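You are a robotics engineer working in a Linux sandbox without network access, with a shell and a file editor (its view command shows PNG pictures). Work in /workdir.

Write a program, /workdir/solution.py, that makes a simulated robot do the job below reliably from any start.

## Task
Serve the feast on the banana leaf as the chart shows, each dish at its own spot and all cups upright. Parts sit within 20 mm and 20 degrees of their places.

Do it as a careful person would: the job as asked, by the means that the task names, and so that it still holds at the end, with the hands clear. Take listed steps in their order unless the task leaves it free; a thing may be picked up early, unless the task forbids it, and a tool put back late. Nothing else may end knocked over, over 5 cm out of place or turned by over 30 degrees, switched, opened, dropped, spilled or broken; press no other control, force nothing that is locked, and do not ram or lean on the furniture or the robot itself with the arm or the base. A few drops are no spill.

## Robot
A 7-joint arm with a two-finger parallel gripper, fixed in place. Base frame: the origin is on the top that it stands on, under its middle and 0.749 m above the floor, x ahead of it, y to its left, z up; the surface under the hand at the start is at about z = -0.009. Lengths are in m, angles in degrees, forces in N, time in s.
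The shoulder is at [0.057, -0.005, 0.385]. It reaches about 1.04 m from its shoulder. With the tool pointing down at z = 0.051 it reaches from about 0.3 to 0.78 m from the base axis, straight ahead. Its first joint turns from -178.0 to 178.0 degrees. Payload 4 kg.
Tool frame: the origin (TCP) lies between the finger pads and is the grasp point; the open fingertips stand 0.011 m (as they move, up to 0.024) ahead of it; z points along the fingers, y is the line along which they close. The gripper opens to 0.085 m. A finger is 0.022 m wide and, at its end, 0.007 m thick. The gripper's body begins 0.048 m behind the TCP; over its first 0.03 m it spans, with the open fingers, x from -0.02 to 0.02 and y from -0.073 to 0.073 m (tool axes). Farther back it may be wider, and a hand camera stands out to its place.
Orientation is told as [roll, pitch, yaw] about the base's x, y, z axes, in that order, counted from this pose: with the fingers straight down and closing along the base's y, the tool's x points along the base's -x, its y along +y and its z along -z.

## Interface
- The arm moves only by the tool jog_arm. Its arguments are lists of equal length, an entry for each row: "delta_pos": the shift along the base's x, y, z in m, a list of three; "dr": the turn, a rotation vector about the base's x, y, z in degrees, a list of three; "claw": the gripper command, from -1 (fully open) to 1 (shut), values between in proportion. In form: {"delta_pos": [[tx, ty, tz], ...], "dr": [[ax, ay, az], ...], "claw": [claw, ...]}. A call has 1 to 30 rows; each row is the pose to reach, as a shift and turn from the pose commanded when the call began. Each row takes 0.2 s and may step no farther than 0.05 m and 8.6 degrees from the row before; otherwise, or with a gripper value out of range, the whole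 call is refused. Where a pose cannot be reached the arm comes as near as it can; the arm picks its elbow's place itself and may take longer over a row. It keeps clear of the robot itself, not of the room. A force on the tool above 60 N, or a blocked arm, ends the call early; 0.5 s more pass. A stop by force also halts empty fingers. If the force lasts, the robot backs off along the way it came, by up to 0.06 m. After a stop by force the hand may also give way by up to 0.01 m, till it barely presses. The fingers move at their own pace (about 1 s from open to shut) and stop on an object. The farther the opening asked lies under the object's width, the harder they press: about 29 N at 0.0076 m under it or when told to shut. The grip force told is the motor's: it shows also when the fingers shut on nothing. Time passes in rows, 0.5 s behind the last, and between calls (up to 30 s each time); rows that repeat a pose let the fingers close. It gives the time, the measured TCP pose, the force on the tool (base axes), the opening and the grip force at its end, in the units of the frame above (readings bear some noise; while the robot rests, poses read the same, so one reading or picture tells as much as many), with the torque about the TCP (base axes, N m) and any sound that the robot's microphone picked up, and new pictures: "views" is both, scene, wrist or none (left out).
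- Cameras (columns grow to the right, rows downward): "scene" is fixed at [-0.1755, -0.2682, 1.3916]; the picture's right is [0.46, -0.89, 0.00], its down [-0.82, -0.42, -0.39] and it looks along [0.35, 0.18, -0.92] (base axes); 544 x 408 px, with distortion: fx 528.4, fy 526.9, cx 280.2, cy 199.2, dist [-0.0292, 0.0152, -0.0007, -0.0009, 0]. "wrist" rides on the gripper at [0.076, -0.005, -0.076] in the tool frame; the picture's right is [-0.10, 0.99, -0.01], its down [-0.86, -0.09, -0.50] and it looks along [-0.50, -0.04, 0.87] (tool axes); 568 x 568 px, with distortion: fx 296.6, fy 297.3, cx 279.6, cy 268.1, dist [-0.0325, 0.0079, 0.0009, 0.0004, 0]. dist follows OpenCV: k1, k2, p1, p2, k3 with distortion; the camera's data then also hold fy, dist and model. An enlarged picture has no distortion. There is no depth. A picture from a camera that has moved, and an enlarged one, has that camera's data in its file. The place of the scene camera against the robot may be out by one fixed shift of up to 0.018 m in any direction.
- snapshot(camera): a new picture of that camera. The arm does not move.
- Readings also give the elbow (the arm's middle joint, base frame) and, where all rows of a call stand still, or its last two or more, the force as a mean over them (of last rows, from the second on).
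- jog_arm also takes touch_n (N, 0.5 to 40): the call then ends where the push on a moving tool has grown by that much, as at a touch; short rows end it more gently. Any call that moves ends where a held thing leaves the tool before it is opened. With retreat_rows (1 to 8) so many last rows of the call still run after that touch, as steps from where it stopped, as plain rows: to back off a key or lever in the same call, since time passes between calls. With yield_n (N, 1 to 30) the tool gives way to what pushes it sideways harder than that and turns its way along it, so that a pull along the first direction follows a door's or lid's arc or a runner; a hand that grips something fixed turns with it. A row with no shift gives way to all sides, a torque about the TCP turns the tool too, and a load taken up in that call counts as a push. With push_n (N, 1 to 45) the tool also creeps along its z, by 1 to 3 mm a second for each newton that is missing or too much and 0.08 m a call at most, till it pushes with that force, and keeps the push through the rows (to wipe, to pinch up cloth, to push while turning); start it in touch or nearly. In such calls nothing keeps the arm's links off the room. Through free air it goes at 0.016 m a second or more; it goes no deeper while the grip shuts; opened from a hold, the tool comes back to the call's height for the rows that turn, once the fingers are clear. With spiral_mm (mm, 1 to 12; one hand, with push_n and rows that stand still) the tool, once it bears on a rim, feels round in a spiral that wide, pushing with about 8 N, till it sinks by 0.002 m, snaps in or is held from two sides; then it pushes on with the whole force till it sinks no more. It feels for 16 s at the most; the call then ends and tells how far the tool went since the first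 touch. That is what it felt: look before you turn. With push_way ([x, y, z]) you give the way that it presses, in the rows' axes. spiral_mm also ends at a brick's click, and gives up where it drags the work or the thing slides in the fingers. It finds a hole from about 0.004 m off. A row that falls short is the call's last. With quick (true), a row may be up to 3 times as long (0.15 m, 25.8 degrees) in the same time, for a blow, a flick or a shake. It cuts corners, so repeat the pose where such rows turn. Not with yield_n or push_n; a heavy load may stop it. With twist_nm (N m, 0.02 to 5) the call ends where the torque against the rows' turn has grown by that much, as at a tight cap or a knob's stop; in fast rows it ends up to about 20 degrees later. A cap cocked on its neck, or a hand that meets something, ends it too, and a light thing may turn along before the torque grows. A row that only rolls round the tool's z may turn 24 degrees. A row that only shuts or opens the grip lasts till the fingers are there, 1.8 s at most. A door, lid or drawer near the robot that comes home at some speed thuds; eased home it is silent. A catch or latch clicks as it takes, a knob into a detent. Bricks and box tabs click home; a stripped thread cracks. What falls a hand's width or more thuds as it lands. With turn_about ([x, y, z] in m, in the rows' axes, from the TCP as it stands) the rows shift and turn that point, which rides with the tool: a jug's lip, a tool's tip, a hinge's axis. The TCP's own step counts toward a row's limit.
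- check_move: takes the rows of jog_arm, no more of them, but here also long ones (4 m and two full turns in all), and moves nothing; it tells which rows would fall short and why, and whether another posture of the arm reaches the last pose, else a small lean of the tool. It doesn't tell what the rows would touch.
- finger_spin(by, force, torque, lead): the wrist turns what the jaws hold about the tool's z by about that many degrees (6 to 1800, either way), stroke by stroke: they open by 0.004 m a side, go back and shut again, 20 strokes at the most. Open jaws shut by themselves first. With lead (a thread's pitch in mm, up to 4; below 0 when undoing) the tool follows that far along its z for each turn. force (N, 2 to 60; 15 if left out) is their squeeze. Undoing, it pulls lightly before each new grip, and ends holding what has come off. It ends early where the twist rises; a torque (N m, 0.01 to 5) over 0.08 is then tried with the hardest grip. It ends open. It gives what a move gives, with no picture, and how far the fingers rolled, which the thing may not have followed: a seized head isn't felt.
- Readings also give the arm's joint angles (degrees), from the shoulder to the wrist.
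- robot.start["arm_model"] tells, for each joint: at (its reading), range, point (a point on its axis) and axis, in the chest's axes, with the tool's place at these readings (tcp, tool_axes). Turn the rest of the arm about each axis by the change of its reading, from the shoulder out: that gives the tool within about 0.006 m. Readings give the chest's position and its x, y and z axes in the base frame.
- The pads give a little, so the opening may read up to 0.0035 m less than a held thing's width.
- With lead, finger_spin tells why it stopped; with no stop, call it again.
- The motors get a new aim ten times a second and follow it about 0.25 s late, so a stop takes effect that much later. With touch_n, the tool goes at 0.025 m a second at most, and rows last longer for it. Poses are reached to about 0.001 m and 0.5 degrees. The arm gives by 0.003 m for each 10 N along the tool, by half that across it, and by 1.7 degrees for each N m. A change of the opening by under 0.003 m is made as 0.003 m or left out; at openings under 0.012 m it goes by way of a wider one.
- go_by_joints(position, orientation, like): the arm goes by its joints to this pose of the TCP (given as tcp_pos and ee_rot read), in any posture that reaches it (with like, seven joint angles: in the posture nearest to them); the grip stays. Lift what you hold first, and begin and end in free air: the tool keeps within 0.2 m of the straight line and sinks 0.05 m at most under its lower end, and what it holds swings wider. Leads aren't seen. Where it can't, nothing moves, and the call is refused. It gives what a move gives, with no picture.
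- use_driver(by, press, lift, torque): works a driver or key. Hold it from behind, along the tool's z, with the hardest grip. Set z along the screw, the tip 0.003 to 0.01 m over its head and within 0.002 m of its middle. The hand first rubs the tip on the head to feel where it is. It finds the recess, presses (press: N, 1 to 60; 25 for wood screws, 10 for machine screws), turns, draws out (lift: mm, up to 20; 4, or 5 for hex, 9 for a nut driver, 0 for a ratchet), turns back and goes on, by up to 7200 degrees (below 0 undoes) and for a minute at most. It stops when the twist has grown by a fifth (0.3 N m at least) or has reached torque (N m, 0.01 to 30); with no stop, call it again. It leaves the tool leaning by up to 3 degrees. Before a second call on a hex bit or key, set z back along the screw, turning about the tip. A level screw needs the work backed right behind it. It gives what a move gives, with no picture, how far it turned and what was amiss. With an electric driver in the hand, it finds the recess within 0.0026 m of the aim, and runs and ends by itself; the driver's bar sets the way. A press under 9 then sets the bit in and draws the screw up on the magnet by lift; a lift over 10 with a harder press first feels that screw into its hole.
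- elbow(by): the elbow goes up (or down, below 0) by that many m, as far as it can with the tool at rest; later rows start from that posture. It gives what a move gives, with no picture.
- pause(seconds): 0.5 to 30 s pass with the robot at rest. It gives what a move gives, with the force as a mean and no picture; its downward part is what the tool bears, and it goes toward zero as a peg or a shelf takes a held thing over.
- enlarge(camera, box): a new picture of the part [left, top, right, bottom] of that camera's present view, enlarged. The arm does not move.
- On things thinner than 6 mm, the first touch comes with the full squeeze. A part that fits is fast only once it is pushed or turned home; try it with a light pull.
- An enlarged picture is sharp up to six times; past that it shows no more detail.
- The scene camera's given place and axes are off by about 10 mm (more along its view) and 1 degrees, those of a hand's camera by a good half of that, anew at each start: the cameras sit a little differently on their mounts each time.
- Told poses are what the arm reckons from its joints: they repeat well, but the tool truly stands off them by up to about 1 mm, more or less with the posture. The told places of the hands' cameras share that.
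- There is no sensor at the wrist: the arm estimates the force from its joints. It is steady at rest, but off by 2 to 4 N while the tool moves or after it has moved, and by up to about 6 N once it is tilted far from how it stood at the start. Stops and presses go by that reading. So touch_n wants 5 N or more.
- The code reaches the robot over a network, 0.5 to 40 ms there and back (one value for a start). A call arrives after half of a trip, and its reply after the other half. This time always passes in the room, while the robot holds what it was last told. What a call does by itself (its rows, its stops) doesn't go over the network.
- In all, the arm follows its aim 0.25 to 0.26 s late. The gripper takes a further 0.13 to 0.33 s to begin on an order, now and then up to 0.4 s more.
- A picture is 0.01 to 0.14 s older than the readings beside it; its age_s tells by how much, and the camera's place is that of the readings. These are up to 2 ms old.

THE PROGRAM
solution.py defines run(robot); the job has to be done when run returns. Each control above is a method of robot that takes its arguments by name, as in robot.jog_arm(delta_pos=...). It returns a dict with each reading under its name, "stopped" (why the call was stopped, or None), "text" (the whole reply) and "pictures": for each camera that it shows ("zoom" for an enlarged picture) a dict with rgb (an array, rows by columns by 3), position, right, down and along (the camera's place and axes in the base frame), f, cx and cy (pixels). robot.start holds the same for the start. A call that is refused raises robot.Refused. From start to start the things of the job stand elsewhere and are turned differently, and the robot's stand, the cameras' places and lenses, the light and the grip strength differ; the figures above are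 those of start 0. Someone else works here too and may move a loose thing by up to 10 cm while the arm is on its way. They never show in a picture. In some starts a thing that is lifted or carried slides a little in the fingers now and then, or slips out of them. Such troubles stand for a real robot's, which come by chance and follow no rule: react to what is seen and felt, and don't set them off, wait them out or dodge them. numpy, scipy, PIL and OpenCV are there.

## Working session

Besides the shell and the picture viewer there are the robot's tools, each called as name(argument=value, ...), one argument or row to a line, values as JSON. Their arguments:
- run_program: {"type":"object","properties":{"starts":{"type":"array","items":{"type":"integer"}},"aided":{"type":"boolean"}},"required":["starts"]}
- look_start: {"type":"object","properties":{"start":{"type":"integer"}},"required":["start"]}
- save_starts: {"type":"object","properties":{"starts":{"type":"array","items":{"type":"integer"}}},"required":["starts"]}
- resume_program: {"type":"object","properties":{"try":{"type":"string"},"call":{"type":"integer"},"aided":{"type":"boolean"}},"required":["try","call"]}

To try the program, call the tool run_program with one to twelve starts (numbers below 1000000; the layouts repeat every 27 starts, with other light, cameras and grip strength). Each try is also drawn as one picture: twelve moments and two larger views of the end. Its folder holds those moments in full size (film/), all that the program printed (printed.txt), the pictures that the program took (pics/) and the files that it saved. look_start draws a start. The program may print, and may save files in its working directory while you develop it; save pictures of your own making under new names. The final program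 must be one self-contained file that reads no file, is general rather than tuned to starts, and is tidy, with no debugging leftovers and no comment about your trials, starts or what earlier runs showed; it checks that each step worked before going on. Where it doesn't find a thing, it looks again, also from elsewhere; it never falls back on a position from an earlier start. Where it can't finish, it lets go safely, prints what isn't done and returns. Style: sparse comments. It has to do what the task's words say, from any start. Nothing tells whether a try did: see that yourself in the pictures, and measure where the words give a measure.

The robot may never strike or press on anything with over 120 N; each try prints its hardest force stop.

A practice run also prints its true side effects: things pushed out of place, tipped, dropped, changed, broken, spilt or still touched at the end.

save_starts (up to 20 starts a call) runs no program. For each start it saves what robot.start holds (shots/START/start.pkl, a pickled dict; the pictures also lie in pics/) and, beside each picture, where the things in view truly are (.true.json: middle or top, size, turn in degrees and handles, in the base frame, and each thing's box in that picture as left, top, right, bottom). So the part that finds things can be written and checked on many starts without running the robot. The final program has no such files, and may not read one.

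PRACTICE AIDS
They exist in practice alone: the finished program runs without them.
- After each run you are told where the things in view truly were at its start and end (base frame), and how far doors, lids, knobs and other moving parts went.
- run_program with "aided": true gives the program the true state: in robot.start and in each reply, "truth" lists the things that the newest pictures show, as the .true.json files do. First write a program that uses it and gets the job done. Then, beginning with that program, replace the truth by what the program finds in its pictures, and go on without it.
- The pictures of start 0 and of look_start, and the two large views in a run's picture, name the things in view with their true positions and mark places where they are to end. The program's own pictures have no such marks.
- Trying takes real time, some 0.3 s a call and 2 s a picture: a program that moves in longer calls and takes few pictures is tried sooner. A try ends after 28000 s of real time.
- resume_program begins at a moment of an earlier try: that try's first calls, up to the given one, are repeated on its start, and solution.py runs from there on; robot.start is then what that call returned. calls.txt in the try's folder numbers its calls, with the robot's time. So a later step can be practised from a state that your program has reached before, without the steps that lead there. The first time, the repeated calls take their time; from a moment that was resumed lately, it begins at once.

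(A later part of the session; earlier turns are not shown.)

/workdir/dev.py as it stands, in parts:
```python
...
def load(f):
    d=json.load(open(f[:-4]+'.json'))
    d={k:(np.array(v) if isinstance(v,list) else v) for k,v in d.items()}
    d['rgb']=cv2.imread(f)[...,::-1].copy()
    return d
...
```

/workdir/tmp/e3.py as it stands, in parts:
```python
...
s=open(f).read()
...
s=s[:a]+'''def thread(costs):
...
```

```bash
cd /workdir; cat > tmp/a36.py <<'E'
import pickle,glob,numpy as np
from collections import defaultdict
N={11:'rice',12:'rice',13:'papp',14:'frit',17:'bana'};A_=defaultdict(list);E=[]
for d in sorted(glob.glob('/workdir/runs/036_*')):
    for n,S,A,B,(h,tilt),s1,s2 in pickle.load(open(d+'/x.pkl','rb')):
        A_[N[n]].append((d[-3:],len(S),S[-1][1][-1],np.mean(S[-1][2]),np.mean(A[2]),np.mean(B[2]),h[2],tilt,bool(s1),bool(s2),max(max(s[2]) for s in S)))
        E+=[(N[n],s[1][-1]-s[0],s[3]-s[1][-1]) for s in S[:-1]]
for k,R in A_.items():
    M=np.array([r[1:] for r in R],float);pc=lambda x:np.percentile(x,[0,10,50,90,100]).round(1)
    print(k,len(R),'steps',pc(M[:,0]),'width',pc(M[:,1]),'F',pc(M[:,2]),'Fmax',np.sort(M[:,9])[-4:],'e0',pc([e[1] for e in E if e[0]==k]))
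    print('   not lifted:',' | '.join('%s %.1f %.1f %.1f h%.0f %d%d'%(r[0],*r[3:7],r[8],r[9]) for r in R if r[6]<36))
    print('   faint but held:',' | '.join('%s %.1f %.1f %.1f'%(r[0],*r[3:6]) for r in R if r[6]>=36 and min(r[4:6])<0.35))
    print('   tilt',pc(M[M[:,5]>=36,6]),'h',pc(M[M[:,5]>=36,5]))
E
python3 tmp/a36.py
```

```text
rice 144 steps [2. 8. 8. 8. 8.] width [-2.5 -0.6  0.5  1.3  2.9] F [0.  0.  0.  0.3 1.4] Fmax [1.5 1.6 1.6 1.8] e0 [-0.4 -0.3 -0.1  0.6  0.7]
   not lifted: 218 0.1 0.1 0.1 h0 00 | 218 0.1 0.1 0.0 h0 00 | 218 0.1 0.0 0.1 h0 00 | 218 0.1 0.2 0.1 h0 00 | 218 0.0 0.1 0.1 h0 00 | 218 0.2 0.1 0.1 h0 00 | 218 0.1 0.2 0.1 h0 00 | 218 0.1 0.0 0.1 h0 00 | 218 0.1 0.1 0.2 h0 00 | 218 0.1 0.1 0.1 h0 00 | 218 0.1 0.1 0.1 h0 00 | 218 0.1 0.1 0.1 h0 00 | 218 0.0 0.1 0.1 h0 00 | 218 0.1 0.1 0.0 h0 00 | 218 0.2 0.1 0.1 h0 00 | 218 0.0 0.0 0.1 h0 00 | 218 0.1 0.1 0.1 h0 00 | 218 0.1 0.1 0.1 h0 00 | 218 0.1 0.0 0.1 h0 00 | 218 0.1 0.1 0.1 h0 00 | 218 0.1 0.1 0.0 h0 00 | 218 0.1 0.1 0.1 h0 00 | 218 0.0 0.1 0.1 h0 00 | 218 0.1 0.1 0.1 h0 00 | 229 0.0 0.1 0.1 h1 00 | 229 0.1 0.1 0.1 h1 00 | 229 0.1 0.1 0.0 h1 00 | 229 0.1 0.1 0.1 h1 00 | 229 0.1 0.0 0.1 h1 00 | 229 0.1 0.0 0.1 h1 00 | 229 0.2 0.1 0.1 h1 00 | 229 0.0 0.1 0.0 h1 00 | 229 0.1 0.1 0.1 h1 00 | 229 0.1 0.1 0.1 h1 00 | 229 0.1 0.1 0.2 h1 00 | 229 0.1 0.1 0.1 h1 00 | 229 0.1 0.0 0.1 h1 00 | 229 0.1 0.1 0.0 h1 00 | 229 0.1 0.1 0.1 h1 00 | 229 0.1 0.1 0.1 h1 00 | 229 0.1 0.0 0.1 h1 00 | 229 0.1 0.1 0.0 h1 00 | 229 0.1 0.0 0.0 h1 00 | 229 0.1 0.1 0.0 h1 00 | 229 0.1 0.0 0.1 h1 00 | 271 0.1 0.2 0.1 h1 00 | 271 0.3 0.1 0.1 h1 00 | 271 0.1 0.1 0.1 h1 00 | 271 0.1 0.1 0.0 h1 00 | 271 0.2 0.1 0.1 h1 00 | 271 0.1 0.0 0.1 h1 00 | 271 0.0 0.1 0.2 h1 00 | 271 0.2 0.1 0.1 h1 00 | 271 0.1 0.1 0.1 h1 00 | 271 0.1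 0.1 0.1 h1 00 | 271 0.2 0.0 0.0 h1 00 | 271 0.0 0.4 0.1 h1 00 | 271 0.1 0.2 0.1 h1 00 | 271 0.2 0.1 0.1 h1 00 | 271 0.1 0.1 0.1 h1 00 | 271 0.1 0.1 0.0 h1 00 | 271 0.2 0.1 0.1 h1 00 | 271 0.1 0.1 0.2 h1 00 | 271 0.0 0.0 0.1 h1 00 | 271 0.2 0.1 0.1 h1 00 | 271 0.1 0.1 0.0 h1 00 | 271 0.1 0.1 0.0 h1 00 | 271 0.1 0.1 0.0 h1 00 | 272 0.1 0.0 0.1 h2 00 | 272 0.1 0.1 0.0 h2 00 | 272 0.1 0.0 0.1 h2 00 | 272 0.4 0.0 0.1 h2 00 | 272 0.6 0.1 0.0 h2 00 | 272 0.5 0.1 0.1 h2 00 | 272 0.1 0.1 0.0 h2 00 | 272 0.1 0.0 0.1 h2 00 | 272 0.2 0.4 0.1 h2 00 | 272 0.1 0.1 0.1 h2 00 | 272 0.1 0.1 0.0 h2 00 | 272 0.0 0.0 0.1 h2 00 | 272 0.1 0.0 0.1 h2 00 | 272 0.5 0.1 0.1 h2 00 | 272 0.0 0.1 0.1 h2 00 | 272 0.0 0.1 0.1 h2 00 | 272 0.1 0.1 0.1 h2 00 | 272 0.2 0.4 0.0 h2 00 | 276 0.1 0.1 0.1 h1 00 | 276 0.1 0.2 0.1 h1 00 | 276 0.1 0.0 0.1 h1 00 | 276 0.1 0.1 0.1 h1 00 | 276 0.0 0.1 0.1 h1 00 | 276 0.0 0.1 0.1 h1 00 | 276 0.0 0.1 0.0 h1 00 | 276 0.1 0.0 0.2 h1 00 | 276 0.0 0.1 0.1 h1 00 | 276 0.2 0.1 0.1 h1 00 | 276 0.1 0.1 0.0 h1 00 | 276 0.1 0.0 0.2 h1 00 | 276 0.1 0.1 0.0 h1 00 | 276 0.1 0.1 0.1 h1 00 | 276 0.1 0.1 0.0 h1 00 | 276 0.1 0.1 0.1 h1 00 | 276 0.1 0.1 0.1 h1 00 | 276 0.1 0.1 0.0 h1 00 | 276 0.1 0.1 0.1 h1 00 | 276 0.1 0.1 0.1 h1 00 | 276 0.1 0.1 0.1 h1 00 | 276 0.1 0.1 0.0 h1 00 | 276 0.0 0.1 0.1 h1 00 | 284 0.1 0.0 0.1 h0 00 | 284 0.0 0.1 0.1 h0 00 | 284 0.1 0.1 0.1 h0 00 | 284 0.1 0.1 0.1 h0 00 | 284 0.1 0.1 0.1 h0 00 | 284 0.0 0.1 0.1 h0 00 | 284 0.1 0.0 0.1 h0 00 | 284 0.1 0.1 0.0 h0 00 | 284 0.1 0.0 0.1 h0 00 | 284 0.1 0.1 0.1 h0 00 | 284 0.1 0.0 0.1 h0 00 | 284 0.1 0.1 0.1 h0 00 | 284 0.1 0.1 0.1 h0 00 | 284 0.1 0.1 0.1 h0 00 | 284 0.1 0.1 0.1 h0 00 | 284 0.1 0.1 0.0 h0 00 | 284 0.0 0.0 0.1 h0 00 | 284 0.1 0.1 0.1 h0 00 | 284 0.1 0.1 0.1 h0 00 | 284 0.1 0.1 0.1 h0 00 | 284 0.1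 0.0 0.2 h0 00 | 284 0.1 0.1 0.0 h0 00 | 284 0.0 0.1 0.0 h0 00 | 284 0.1 0.1 0.1 h0 00
   faint but held: 272 0.6 0.3 0.3
   tilt [0. 0. 0. 0. 0.] h [40.6 40.6 40.8 41.8 41.8]
papp 72 steps [3. 8. 8. 8. 8.] width [-1.7 -1.2  0.9  1.4  2.5] F [0.  0.  0.  0.3 1.8] Fmax [0.9 1.2 1.5 2. ] e0 [-0.4 -0.2 -0.1  0.6  0.6]
   not lifted: 218 0.1 0.1 0.0 h-0 00 | 218 0.1 0.1 0.1 h-0 00 | 218 0.1 0.0 0.1 h-0 00 | 218 0.1 0.1 0.0 h-0 00 | 218 0.1 0.2 0.1 h-0 00 | 218 0.2 0.1 0.1 h-0 00 | 218 0.1 0.0 0.1 h-0 00 | 218 0.1 0.1 0.0 h-0 00 | 218 0.1 0.1 0.1 h-0 00 | 218 0.1 0.0 0.1 h-0 00 | 218 0.0 0.2 0.0 h-0 00 | 218 0.1 0.1 0.0 h-0 00 | 229 0.1 0.1 0.1 h-2 00 | 229 0.1 0.1 0.1 h-2 00 | 229 0.1 0.1 0.1 h-2 00 | 229 0.1 0.0 0.0 h-2 00 | 229 0.1 0.1 0.1 h-2 00 | 229 0.0 0.1 0.2 h-2 00 | 229 0.1 0.1 0.1 h-2 00 | 229 0.1 0.1 0.0 h-2 00 | 229 0.0 0.1 0.0 h-2 00 | 271 0.1 0.1 0.0 h1 00 | 271 0.1 0.0 0.1 h1 00 | 271 0.2 0.1 0.0 h1 00 | 271 0.1 0.4 0.1 h1 00 | 271 0.1 0.1 0.1 h1 00 | 271 0.1 0.1 0.1 h1 00 | 271 0.2 0.0 0.0 h1 00 | 271 0.1 0.1 0.1 h1 00 | 271 0.0 0.1 0.1 h1 00 | 271 0.1 0.0 0.1 h1 00 | 271 0.3 0.1 0.1 h1 00 | 272 0.5 0.0 0.0 h1 00 | 272 0.1 0.0 0.1 h1 00 | 272 0.0 0.0 0.0 h1 00 | 272 0.2 0.0 0.1 h1 00 | 272 0.4 0.1 0.1 h1 00 | 272 0.2 0.1 0.0 h1 00 | 272 0.1 0.1 0.1 h1 00 | 272 0.0 0.1 0.1 h1 00 | 272 0.1 0.1 0.0 h1 00 | 272 0.1 0.1 0.0 h1 00 | 272 0.1 0.0 0.1 h1 00 | 276 0.1 0.0 0.1 h0 00 | 276 0.1 0.1 0.0 h0 00 | 276 0.1 0.0 0.1 h0 00 | 276 0.1 0.1 0.2 h0 00 | 276 0.1 0.0 0.1 h0 00 | 276 0.1 0.2 0.1 h0 00 | 276 0.1 0.1 0.1 h0 00 | 276 0.2 0.1 0.1 h0 00 | 276 0.1 0.1 0.1 h0 00 | 276 0.1 0.1 0.1 h0 00 | 276 0.1 0.0 0.1 h0 00 | 276 0.1 0.1 0.0 h0 00 | 284 0.1 0.1 0.1 h0 00 | 284 0.1 0.0 0.1 h0 00 | 284 0.1 0.1 0.1 h0 00 | 284 0.1 0.1 0.1 h0 00 | 284 0.1 0.1 0.0 h0 00 | 284 0.1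 0.0 0.0 h0 00 | 284 0.1 0.2 0.1 h0 00 | 284 0.0 0.1 0.1 h0 00 | 284 0.1 0.1 0.1 h0 00 | 284 0.1 0.1 0.1 h0 00 | 284 0.1 0.1 0.0 h0 00 | 284 0.1 0.1 0.2 h0 00
   faint but held: 229 0.6 0.1 0.1
   tilt [0.  0.  0.  0.6 1. ] h [37.8 37.8 38.8 41.2 41.3]
frit 72 steps [2.  3.  7.5 8.  8. ] width [-2.5 -1.8 -0.3  0.9  2.1] F [0.  0.  0.5 0.8 1.1] Fmax [1.3 1.3 1.5 1.5] e0 [-0.6 -0.2 -0.1  0.2  0.7]
   not lifted: 218 0.1 0.1 0.1 h1 00 | 218 0.1 0.1 0.1 h1 00 | 218 0.1 0.0 0.2 h1 00 | 218 0.2 0.1 0.1 h1 00 | 218 0.1 0.1 0.1 h1 00 | 218 0.1 0.0 0.1 h1 00 | 218 0.0 0.1 0.1 h1 00 | 218 0.1 0.1 0.1 h1 00 | 229 0.2 0.0 0.1 h2 00 | 229 0.1 0.1 0.1 h2 00 | 229 0.1 0.1 0.0 h2 00 | 229 0.1 0.1 0.1 h2 00 | 229 0.1 0.1 0.0 h2 00 | 229 0.1 0.2 0.1 h2 00 | 229 0.1 0.1 0.2 h2 00 | 229 0.1 0.0 0.1 h2 00 | 229 0.1 0.1 0.1 h2 00 | 271 0.1 0.0 0.1 h1 00 | 271 0.4 0.1 0.1 h1 00 | 271 0.2 0.1 0.1 h1 00 | 272 0.1 0.1 0.0 h3 00 | 272 0.1 0.1 0.0 h2 00 | 276 0.0 0.1 0.0 h1 00 | 276 0.1 0.1 0.1 h1 00 | 276 0.1 0.1 0.1 h1 00 | 276 0.1 0.1 0.2 h1 00 | 284 0.1 0.1 0.0 h-0 00 | 284 0.1 0.1 0.1 h-0 00 | 284 0.1 0.1 0.2 h-0 00 | 284 0.0 0.0 0.0 h-0 00 | 284 0.1 0.0 0.0 h-0 00 | 284 0.1 0.1 0.0 h-0 00 | 284 0.1 0.1 0.2 h-0 00 | 284 0.2 0.1 0.1 h-0 00 | 284 0.0 0.1 0.1 h-0 00
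   faint but held: 218 0.5 0.2 0.3 | 271 0.5 0.7 0.3 | 271 0.7 0.5 0.1 | 271 0.7 0.3 0.9 | 271 0.5 0.5 0.1 | 271 0.5 0.3 0.3 | 271 0.5 0.2 0.5 | 271 0.7 0.3 0.8 | 271 0.6 0.5 0.1 | 272 0.5 0.2 0.3 | 272 0.6 0.2 0.2 | 272 0.5 0.3 0.4 | 272 0.5 0.3 0.3 | 276 0.6 0.3 0.3 | 276 0.5 0.4 0.3 | 276 0.7 0.4 0.3 | 276 0.5 0.3 0.1 | 284 0.5 0.1 0.2 | 284 0.5 0.2 0.2
   tilt [0. 0. 1. 7. 7.] h [39.9 39.9 41.  42.4 43. ]
bana 72 steps [2. 2. 3. 8. 8.] width [-1.3 -0.9 -0.5  1.1  1.1] F [0.  0.  0.8 1.5 3.5] Fmax [2.1 3.3 3.5 3.8] e0 [-0.6 -0.2 -0.2  0.6  0.6]
   not lifted: 218 1.0 0.8 0.9 h-1 00 | 218 0.6 0.8 0.6 h-1 00 | 218 1.4 1.3 1.7 h-1 00 | 218 0.8 0.7 0.9 h-1 00 | 218 0.8 0.3 0.3 h-1 00 | 218 0.1 0.0 0.1 h-1 00 | 218 1.1 1.2 1.4 h-1 00 | 218 0.6 0.8 0.8 h-1 00 | 218 0.9 0.9 0.5 h-1 00 | 218 0.1 0.1 0.1 h-1 00 | 218 0.1 0.1 0.0 h-1 00 | 218 0.2 0.1 0.2 h-1 00 | 229 1.5 1.6 0.9 h-2 00 | 229 1.0 0.8 1.1 h-2 00 | 229 1.0 0.7 0.4 h-2 00 | 229 3.3 3.7 3.0 h-2 00 | 229 1.4 1.6 1.6 h-2 00 | 229 1.1 0.8 1.2 h-2 00 | 229 3.5 3.5 3.4 h-2 00 | 229 1.7 1.7 1.5 h-2 00 | 229 1.0 1.1 1.2 h-2 00 | 229 0.7 0.3 0.6 h-2 00 | 229 3.4 3.5 3.2 h-2 00 | 229 1.5 1.6 1.8 h-2 00 | 271 1.2 1.2 1.2 h2 00 | 271 0.9 0.8 1.1 h2 00 | 271 0.8 0.7 1.0 h2 00 | 271 0.6 0.5 0.6 h2 00 | 271 0.7 0.9 0.5 h2 00 | 271 0.6 0.5 0.4 h2 00 | 271 0.7 0.3 0.7 h2 00 | 271 0.8 0.5 0.4 h2 00 | 271 1.7 1.7 1.3 h2 00 | 271 1.7 1.3 1.4 h2 00 | 271 1.1 1.1 1.1 h2 00 | 271 0.8 1.0 0.9 h2 00 | 272 0.6 0.9 1.0 h1 00 | 272 0.6 0.5 0.3 h1 00 | 272 1.3 1.3 1.6 h1 00 | 272 1.0 1.1 0.8 h1 00 | 272 1.0 0.7 1.0 h1 00 | 272 1.0 0.8 1.1 h1 00 | 272 0.5 0.5 0.7 h1 00 | 272 0.8 0.6 0.4 h1 00 | 272 0.6 0.5 0.6 h1 00 | 272 0.5 0.2 0.4 h1 00 | 272 0.9 0.7 1.4 h1 00 | 272 1.0 0.8 0.9 h1 00 | 276 1.0 1.5 1.3 h2 00 | 276 0.1 0.0 0.1 h2 00 | 276 0.1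 0.0 0.1 h2 00 | 276 0.1 0.1 0.1 h2 00 | 276 1.0 1.1 0.9 h2 00 | 276 0.7 0.7 0.8 h2 00 | 276 0.6 0.7 0.5 h2 00 | 276 2.0 1.5 1.8 h2 00 | 276 1.5 1.5 1.0 h2 00 | 276 1.1 0.9 0.7 h2 00 | 276 1.0 1.0 0.7 h2 00 | 276 1.1 0.8 0.8 h2 00 | 284 0.1 0.1 0.0 h3 00 | 284 0.1 0.1 0.0 h3 00 | 284 0.0 0.1 0.1 h3 00 | 284 0.1 0.1 0.0 h3 00 | 284 0.0 0.1 0.2 h3 00 | 284 0.1 0.1 0.0 h3 00 | 284 0.1 0.1 0.1 h3 00 | 284 0.0 0.1 0.1 h3 00 | 284 0.1 0.2 0.1 h3 00 | 284 0.1 0.1 0.1 h3 00 | 284 0.0 0.1 0.0 h3 00 | 284 0.1 0.1 0.0 h3 00
   faint but held: Traceback (most recent call last):
  File "/workdir/tmp/a36.py", line 13, in <module>
    print('   tilt',pc(M[M[:,5]>=36,6]),'h',pc(M[M[:,5]>=36,5]))
                    ~~^^^^^^^^^^^^^^^^^
  File "/workdir/tmp/a36.py", line 9, in <lambda>
    M=np.array([r[1:] for r in R],float);pc=lambda x:np.percentile(x,[0,10,50,90,100]).round(1)
                                                     ~~~~~~~~~~~~~^^^^^^^^^^^^^^^^^^^^
    return _quantile_unchecked(
        a, q, axis, out, overwrite_input, method, keepdims, weights)
    return _ureduce(a,
                    func=_quantile_ureduce_func,
    ...<5 lines>...
                    overwrite_input=overwrite_input,
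                    method=method)
    r = func(a, **kwargs)
    result = _quantile(arr,
                       quantiles=q,
    ...<2 lines>...
                       out=out,
                       weights=wgt)
    slices_having_nans = np.isnan(arr[-1, ...])
                                  ~~~^^^^^^^^^
IndexError: index -1 is out of bounds for axis 0 with size 0
```

```bash
cd /workdir && ls && wc -l src/* && cat build.sh
```

```text
__pycache__
build.sh
dev.py
dr.py
dv.sh
ed.py
ev.py
exp
fake.py
gd.py
gs.py
lg.py
pics
plot.py
pv.py
runs
shots
solution.py
src
start0
tile.py
tmp
tr.py
   24 src/00_head.py
  183 src/10_geometry.py
  177 src/20_camera.py
  239 src/30_room.py
  494 src/40_dishes.py
  146 src/50_arm.py
  113 src/60_travel.py
  242 src/65_plan.py
  373 src/70_task.py
   44 src/99_dev.py
 2035 total
#!/bin/bash
# build.sh [final]
cd /workdir
if [ "$1" = final ]; then cat src/[0-8]*.py | grep -v '# DEV' > solution.py; else cat src/[0-8]*.py $EXTRA src/99_dev.py > solution.py; fi
python3 -m py_compile solution.py && wc -l solution.py
```

```bash
cd /workdir && cat src/70_task.py
```

```text
# ---------------------------------------------------------------- looking about

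class Scout:
    """Takes the pictures from which the setting and the dishes are known."""

    def __init__(self, pilot):
        self.pilot, self.arm, self.room = pilot, pilot.arm, pilot.room
        self.dishes, self.finder = [], None

    @property
    def lost(self):
        return [dish for dish in self.dishes if dish.lost]

    def explore(self):
        """Read the chart, measure the leaf and find the dishes."""
        views, middle = self.find_setting()
        for nearness in (1.0, 1.15, 0.85):
            views += self.survey(middle, nearness, with_chart=True)
            try:
                self.room.chart = Chart(views, self.arm.calibration.adjust(views))
                white, outline, icons = self.room.chart.read(views)
                self.room.measure(views, outline)
                self.dishes = lay_out(icons, self.room)
            except Trouble as trouble:
                print(f'Looking again: {trouble}.')
                continue
            self.finder = Finder(self.room, white, self.dishes)
            self.find_in(views)
            keep(self)  # DEV
            return
        raise Trouble('the chart and the leaf could not be made out')

    def find_setting(self):
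        """Look round from high up till the chart and the leaf are found."""
        arm = self.arm
        angle = to_polar(arm.tool)[0]
        lifted = shifted(arm.tool, 0.03 * Z - 0.02 * heading(angle))
        arm.follow([lifted, pose(PIVOT + 0.38 * heading(angle) + 0.42 * Z, rot(arm.tool))])
        views = []
        for sweep, lean in (((50, 30, 10, -10, -30, -50), 0.42), ((-60, -40, -20, 0, 20, 40, 60), 0.6)):
            for step in np.radians(sweep) * (1 if angle > 0 else -1):
                if self.pilot.travel(from_polar([[step, 0.33, 0.46, 0, -lean, 0]]), opening=FULL_OPEN) is not None:
                    views.append(arm.look())
            try:
                chart = Chart(views, arm.calibration.adjust(views))
                middle = chart.leaf_guess(views)[0]
            except Trouble:
                continue
            self.room.chart = chart
            return views, middle
        raise Trouble('the chart and the leaf were not found')

    def survey(self, middle, nearness=1.0, with_chart=False):
        """Pictures of the leaf and of all that stands round it."""
        chart = self.room.chart
        side = np.sign((pos(self.arm.tool) - middle) @ chart.right) * chart.right
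        distance = 0.0013 * self.pilot.focal / nearness
        stops = [(middle + u * side + v * chart.back, distance)
                 for u, v in ((0.4, 0.13), (0.42, -0.13), (0.21, -0.16), (0.2, 0.05), (0, -0.08),
                              (-0.2, 0.05), (-0.21, -0.16), (-0.42, -0.13), (-0.4, 0.13))]
        if with_chart:
            stops[4:4] = [(chart.middle, 1.15 * distance, unit(chart.back - 1.2 * Z - k * side))
                          for k in (0.55, 0, -0.55)]
        return [view for stop in stops if (view := self.pilot.look_at(*stop))]

    def look_round(self, place, distance, count):
        """Pictures of a place from so many sides."""
        sides = heading(bearing(place - PIVOT) + np.pi / 2 + np.arange(count) * 2 * np.pi / count)
        return [view for side in sides if (view := self.pilot.look_at(place, distance, unit(0.25 * side - Z)))]

    def find_upright(self, views, least):
        return self.finder.identify(self.lost, self.finder.search(self.lost, views), least)

    def find_stray(self, dish, views):
        """Take a closer look at what may be the dish, tipped over or resting on another."""
        for stray in self.finder.strays(dish, views) if dish.lost else ():
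            note('stray', dish.name, pos(stray.frame), stray.frame[:3, 2].round(2), round(dish.claim(stray), 2))  # DEV
            if dish.lost and dish.claim(stray) > 0.35:
                ways = unit(np.array([(0.9, 0, -1), (0.3, 0.4, -1), (-0.3, -0.4, -1), (-0.9, 0, -1)]))
                close = [view for way in ways @ about(Z, bearing(stray.frame[:3, 2])).T
                         if (view := self.pilot.look_at(pos(stray.frame), 0.25, way))]
                close += views * (len(close) < 3)
                rivals = [other for other in self.lost if other is dish
                          or other.frame is not None and norm(pos(other.frame) - pos(stray.frame)) < 0.12]
                self.finder.identify(self.lost, sum((self.finder.strays(other, close) for other in rivals), []), 0.52)

    def find_in(self, views):
        self.find_upright(views, 0.6)
        for dish in self.lost:
            self.find_stray(dish, views)

    def glance(self, focus=None):
        self.finder.update(self.arm.look(), focus)

    def recover(self):
        """Look for the lost dishes: where they were, round about there, and then everywhere."""
        sought = [dish for dish in self.lost if dish.searches < 1]
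        for dish in sought:
            views = []
            for distance, count in ((0.27, 2), (0.4, 3)):
                if dish.lost and dish.frame is not None:
                    note('recover', dish.name, distance)  # DEV
                    views += self.look_round(pos(dish.frame), distance, count)
                    self.find_upright(views, 0.68)
            self.find_stray(dish, views)
        if any(dish.lost for dish in sought):
            note('resurvey', [dish.name for dish in self.lost])  # DEV
            self.find_in(self.survey(pos(self.room.leaf) - 0.04 * self.room.chart.back))
        for dish in sought:
            dish.searches += dish.lost

    def inspect(self):
        """Find all the dishes anew in pictures of the leaf."""
        places = apply(self.room.leaf, np.array([(0.12, 0.04, 0), (0.1, -0.07, 0), (0, 0, 0),
                                                 (-0.1, -0.07, 0), (-0.12, 0.04, 0)]))
        views = [view for place in places if (view := self.pilot.look_at(place, 0.3))]
        for dish in self.dishes:
            dish.lost, dish.searches = True, 0
        for dish in self.find_upright(views, 0.5):
            if dish.shape.form == 'cube' and dish.is_served() and dish.tries < 5:
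                if view := self.pilot.look_at(pos(dish.frame), 0.21):
                    self.finder.tell_face(dish, view)


# ---------------------------------------------------------------- handling a dish

class Waiter:
    """Takes one dish from where it stands to another place."""

    def __init__(self, scout):
        self.scout, self.pilot, self.arm, self.room = scout, scout.pilot, scout.arm, scout.room

    def bodies(self, but):
        return [(dish.shape, dish.frame) for dish in self.scout.dishes if dish is not but and dish.frame is not None]

    def station(self, shape, frame, play=PICK_PLAY):
        return Station(self.pilot, shape, frame, play)

    def bring(self, dish, targets):
        """Try to take the dish to the first target to which there is a way; give that target, or None."""
        bodies = self.bodies(dish)
        source = self.station(dish.shape, dish.frame)
        if source.costs(bodies).min() > 2.5:
            source = self.station(dish.shape, dish.frame, TIGHT_PLAY)
        routes = (set_out(self.pilot, source, target, bodies) for target in targets)
        route = next(filter(None, routes), None) if np.isfinite(source.costs(bodies)).any() else None
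        if route is None:
            note('no route', dish.name)  # DEV
            return None
        dish.tries += 1
        missing = len(self.scout.lost)
        self.scout.glance(dish)
        if not dish.lost and (len(self.scout.lost) == missing or dish.tries % 3 == 0):
            self.transfer(dish, route)
        return route.target

    def transfer(self, dish, route):
        arm, shape, source, target = self.arm, dish.shape, route.source, route.target
        mend = dish.frame @ np.linalg.inv(source.frame)
        start, hover = mend @ source.tool[route.take], mend @ source.hover(route.take)
        if not (arm.move(hover) and self.feel_to(start, 0.003) and self.clasp(shape)):
            note('PICK FAILED', dish.name, arm.reading['stopped'], arm.opening, arm.squeeze, gap_between(arm.tool, start))  # DEV
            arm.grip(source.opening)
            arm.move(hover, 0.015)
            dish.lost = True
            return
        note('held', dish.name, round(shape.width, 4), round(arm.asked, 4), arm.opening, arm.squeeze)  # DEV
        way = joined(line(start, route.way[0], 0.012), route.way[1:])
        if self.carry_along(shape, way) and self.set_down(dish, route):
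            dish.frame, hover = target.frame, target.hover(route.give)
        elif not (self.holds(shape) and self.carry_along(shape, route.way[::-1]) and self.feel_to(start, 0.04)):
            note('SLIPPED', dish.name, arm.reading['stopped'], pos(arm.tool))  # DEV
            dish.frame, dish.lost = at_height(pose(pos(arm.tool)), self.room.level + shape.half[2]), True
            hover = at_height(arm.tool, max(pos(hover)[2], pos(arm.tool)[2] + 0.03))
        else: note('BACK', dish.name)  # DEV
        arm.grip(target.opening)
        arm.move(hover, 0.015)
        self.scout.glance(dish)

    def feel_to(self, goal, slack):
        """Go straight to the goal, gently at the end; a touch short of it is tried once more."""
        arm = self.arm
        for _ in range(2):
            left = pos(arm.tool) - pos(goal)
            near = shifted(goal, unit(left) * min(norm(left), 0.01))
            arm.follow(joined(line(arm.tool, near, 0.005), line(near, goal, 0.002)), touch_n=7)
            note('feel', arm.reading['stopped'] is not None, (pos(arm.tool) - pos(goal)).round(4), arm.reading['ft_force'], arm.squeeze)  # DEV
            if norm(pos(arm.tool) - pos(goal)) < 0.0025:
                break
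        return norm(pos(arm.tool) - pos(goal)) < slack

    def holds(self, shape):
        """Tell whether the fingers press on the dish; a faint reading is taken again."""
        arm = self.arm
        for _ in range(5):
            if arm.squeeze > 0.35:
                return arm.opening < shape.width + 0.005
            arm.grip(arm.asked)
        return False

    def clasp(self, shape):
        """Close the fingers on the dish and let them come to rest; tell whether they hold it."""
        arm = self.arm
        for extra in (0, 0.001, 0.002, 0.003):
            for _ in range(8):
                before = arm.opening
                arm.grip(shape.width - shape.pinch - extra)
                if abs(arm.opening - before) < 0.0006:
                    break
            if self.holds(shape) or arm.squeeze > 2:
                break
        return self.holds(shape)

    def carry_along(self, shape, way):
        """Go the rest of the way for as long as the dish stays in the fingers."""
        arm = self.arm
        for _ in range(3):
            arrived = arm.follow(way[norm(pos(way) - pos(arm.tool)).argmin():])
            slid = 'held thing' in (arm.reading['stopped'] or '')
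            if not arrived: note('CARRY STOP', arm.reading['stopped'], arm.opening, arm.squeeze)  # DEV
            if not self.holds(shape):
                return False
            if not slid:
                break
        return arrived

    def set_down(self, dish, route):
        """Lower the held dish till it stands; after an early touch, a picture must show it in its place."""
        press = dish.shape.is_cup * (0.0005 + 0.002 * is_lying(route.source.frame))
        landed = self.feel_to(shifted(route.end, -press * Z), 0.014)
        if PEEK: self.arm.look(); note('peek', dish.name, route.target.frame.ravel().tolist())  # DEV
        return landed or self.scout.finder.confirm(replace(dish, frame=route.target.frame), self.arm.look())

    def let_go(self):
        """Put down whatever is held right where it is."""
        arm = self.arm
        if arm.squeeze > 0.35:
            self.feel_to(at_height(arm.tool, self.room.level), 0)
            arm.grip(arm.opening + PICK_PLAY)


# ---------------------------------------------------------------- the job

class Feast:
    """Decides which dish is moved next, and where to."""

    def __init__(self, scout, waiter):
        self.scout, self.waiter, self.room, self.dishes = scout, waiter, scout.room, scout.dishes
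        self.spots = Spots(scout.pilot, self.dishes)

    def match_twins(self):
        """Give dishes that are alike the spots that are nearer to them."""
        for a, b in combinations(self.dishes, 2):
            if a.name == b.name and not (a.lost or b.lost):
                gaps = np.sqrt(norm(pos(np.array([[a.frame], [b.frame]])) - pos(np.array([a.goal, b.goal]))))
                if gaps.trace() > gaps[::-1].trace() + 0.02:
                    a.frame, b.frame, a.parking, b.parking = b.frame, a.frame, b.parking, a.parking

    def is_free(self, dish):
        there = replace(dish, frame=dish.goal)
        return all(spacing(other, there) > 0.003 for other in self.dishes if other is not dish and not other.lost)

    def can_take(self, dish):
        """Tell whether the dish is known, not given up, and has no other resting on it."""
        return not dish.lost and dish.tries < 12 and not any(
            other.bottom > dish.bottom + 0.01 and spacing(dish, other) < -0.008 for other in self.scout.finder.known)

    def free_places(self, dish):
        """Places on the bare board that have room round them and are easy to reach."""
        room = self.room
        places = Sheet(room.leaf, (-0.6, -0.3), (0.6, 0.15), 0.015).points.reshape(-1, 3)
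        bodies = self.waiter.bodies(dish) + [(other.shape, other.goal) for other in self.dishes]
        gaps = np.min([shape.distance(frame, places) for shape, frame in bodies]
                      + [self.scout.pilot.fixed_gap(places + 0.08 * Z) - 0.06, 0.03 - room.off_board(places)], 0)
        worth = (np.minimum(gaps, 0.1) - 0.05 * norm(places - pos(dish.frame))
                 - 0.5 * np.maximum(0, abs(norm(places - PIVOT) - 0.43) - 0.1))
        worth[(gaps < dish.shape.radius + 0.02) | (room.off_board(places) > -0.045)] = -np.inf
        chosen = []
        while len(chosen) < 3 and np.isfinite(worth).any():
            chosen.append(places[worth.argmax()])
            worth[norm(places - chosen[-1]) < 0.12] = -np.inf
        return chosen

    def parking(self, dish):
        """Stations to set a dish aside at: upright, or else lying so that it is easy to stand up."""
        def station(place, axes):
            return self.waiter.station(shape, self.scout.finder.resting(shape, place, axes)[0])

        shape, places, bodies = dish.shape, self.free_places(dish), self.waiter.bodies(dish)
        yield from (station(place, rot(dish.goal)) for place in places)
        if is_lying(dish.frame) and not dish.parked:
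            lying = (station(place, about(Z, bearing(place - PIVOT) + way) @ about(Y, np.pi / 2))
                     for way in np.radians(range(45, 360, 45)) for place in places)
            yield from sorted(lying, key=lambda each: each.costs(bodies)[abs(each.tilt) < shape.flattest].min())

    def put_in_place(self, dish):
        if self.is_free(dish): note('--- serve', dish.name, dish.tries, pos(dish.frame))  # DEV
        return self.is_free(dish) and self.waiter.bring(dish, [self.spots.stations[dish]]) is not None

    def set_aside(self, dish):
        note('--- park?', dish.name, dish.parked)  # DEV
        if station := self.waiter.bring(dish, self.parking(dish)):
            note('parked at', pos(station.frame), station.frame[:3, 2])  # DEV
            dish.parking = pos(station.frame)
        return station is not None

    def hindrances(self, dish):
        """The dishes that leave the hand the least room at this one or, once it is parked, at its spot."""
        station = self.spots.stations[dish] if dish.parked else self.waiter.station(dish.shape, dish.frame)
        near = sorted((other for other in self.scout.finder.known if other is not dish),
                      key=lambda other: spacing(station, other))
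        if not near or not len(station.usable):
            return []
        gaps = np.array([station.gaps([(other.shape, other.frame)], station.usable) for other in near])
        grip = np.argmin(station.cost[station.usable] + np.minimum(narrowness(gaps), 4).sum(0))
        return [near[k] for k in np.argsort(np.minimum(gaps[:, grip], 0.01), kind='stable')[:4]]

    def make_room(self, dish):
        """Set neighbours aside till the dish can be moved."""
        dish.tries += 3
        for other in self.hindrances(dish):
            note('--- make room', dish.name, other.name)  # DEV
            if self.can_take(other) and self.set_aside(other):
                self.scout.recover()
                if dish.lost or (self.put_in_place if dish.parked else self.set_aside)(dish):
                    return

    def step(self):
        """Serve a dish, or else set one aside; tell whether there was anything to try."""
        self.match_twins()
        served = [dish for dish in self.dishes if dish.is_served()]
        waiting = [dish for dish in self.dishes if dish not in served and self.can_take(dish)]
        waiting.sort(key=lambda dish: (dish.tries // 3, self.room.ground(pos(dish.frame)) < self.room.level,
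                                       -self.room.on_leaf(pos(dish.goal))[1]))
        bearable = max(self.spots.hardship(served) + 0.2, 1.0)
        if any(self.put_in_place(dish) for dish in waiting if self.spots.hardship(served + [dish]) <= bearable):
            return True
        if waiting and not any(self.set_aside(dish) for dish in waiting if is_lying(dish.frame) or not dish.parked):
            self.make_room(min(waiting, key=lambda dish: (dish.parked, dish.tries)))
        return bool(waiting)

    def work(self):
        """Go on for as long as there is anything to try; tell whether there was."""
        for count in range(100):
            self.scout.recover()
            if not self.step():
                break
        return count > 0

    def serve(self):
        self.work()
        for _ in range(5):
            self.scout.inspect()
            if not self.work():
                break


def run(robot):
    scout = Scout(Pilot(Arm(robot), Room()))
    waiter = Waiter(scout)
    try:
        scout.explore()
        Feast(scout, waiter).serve()
    except (Trouble, robot.Refused) as trouble:
        print(f'Stopped: {trouble}.')
        waiter.let_go()
    scout.pilot.rise()
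    left = [dish.name for dish in scout.dishes if not dish.is_served(0.015, np.radians(17))]
    if scout.dishes: keep(scout, 'end')  # DEV
    if left or not scout.dishes:
        print(f'Not served: {", ".join(left) or "the whole feast"}.')
    else:
        print('The feast is served.')
```

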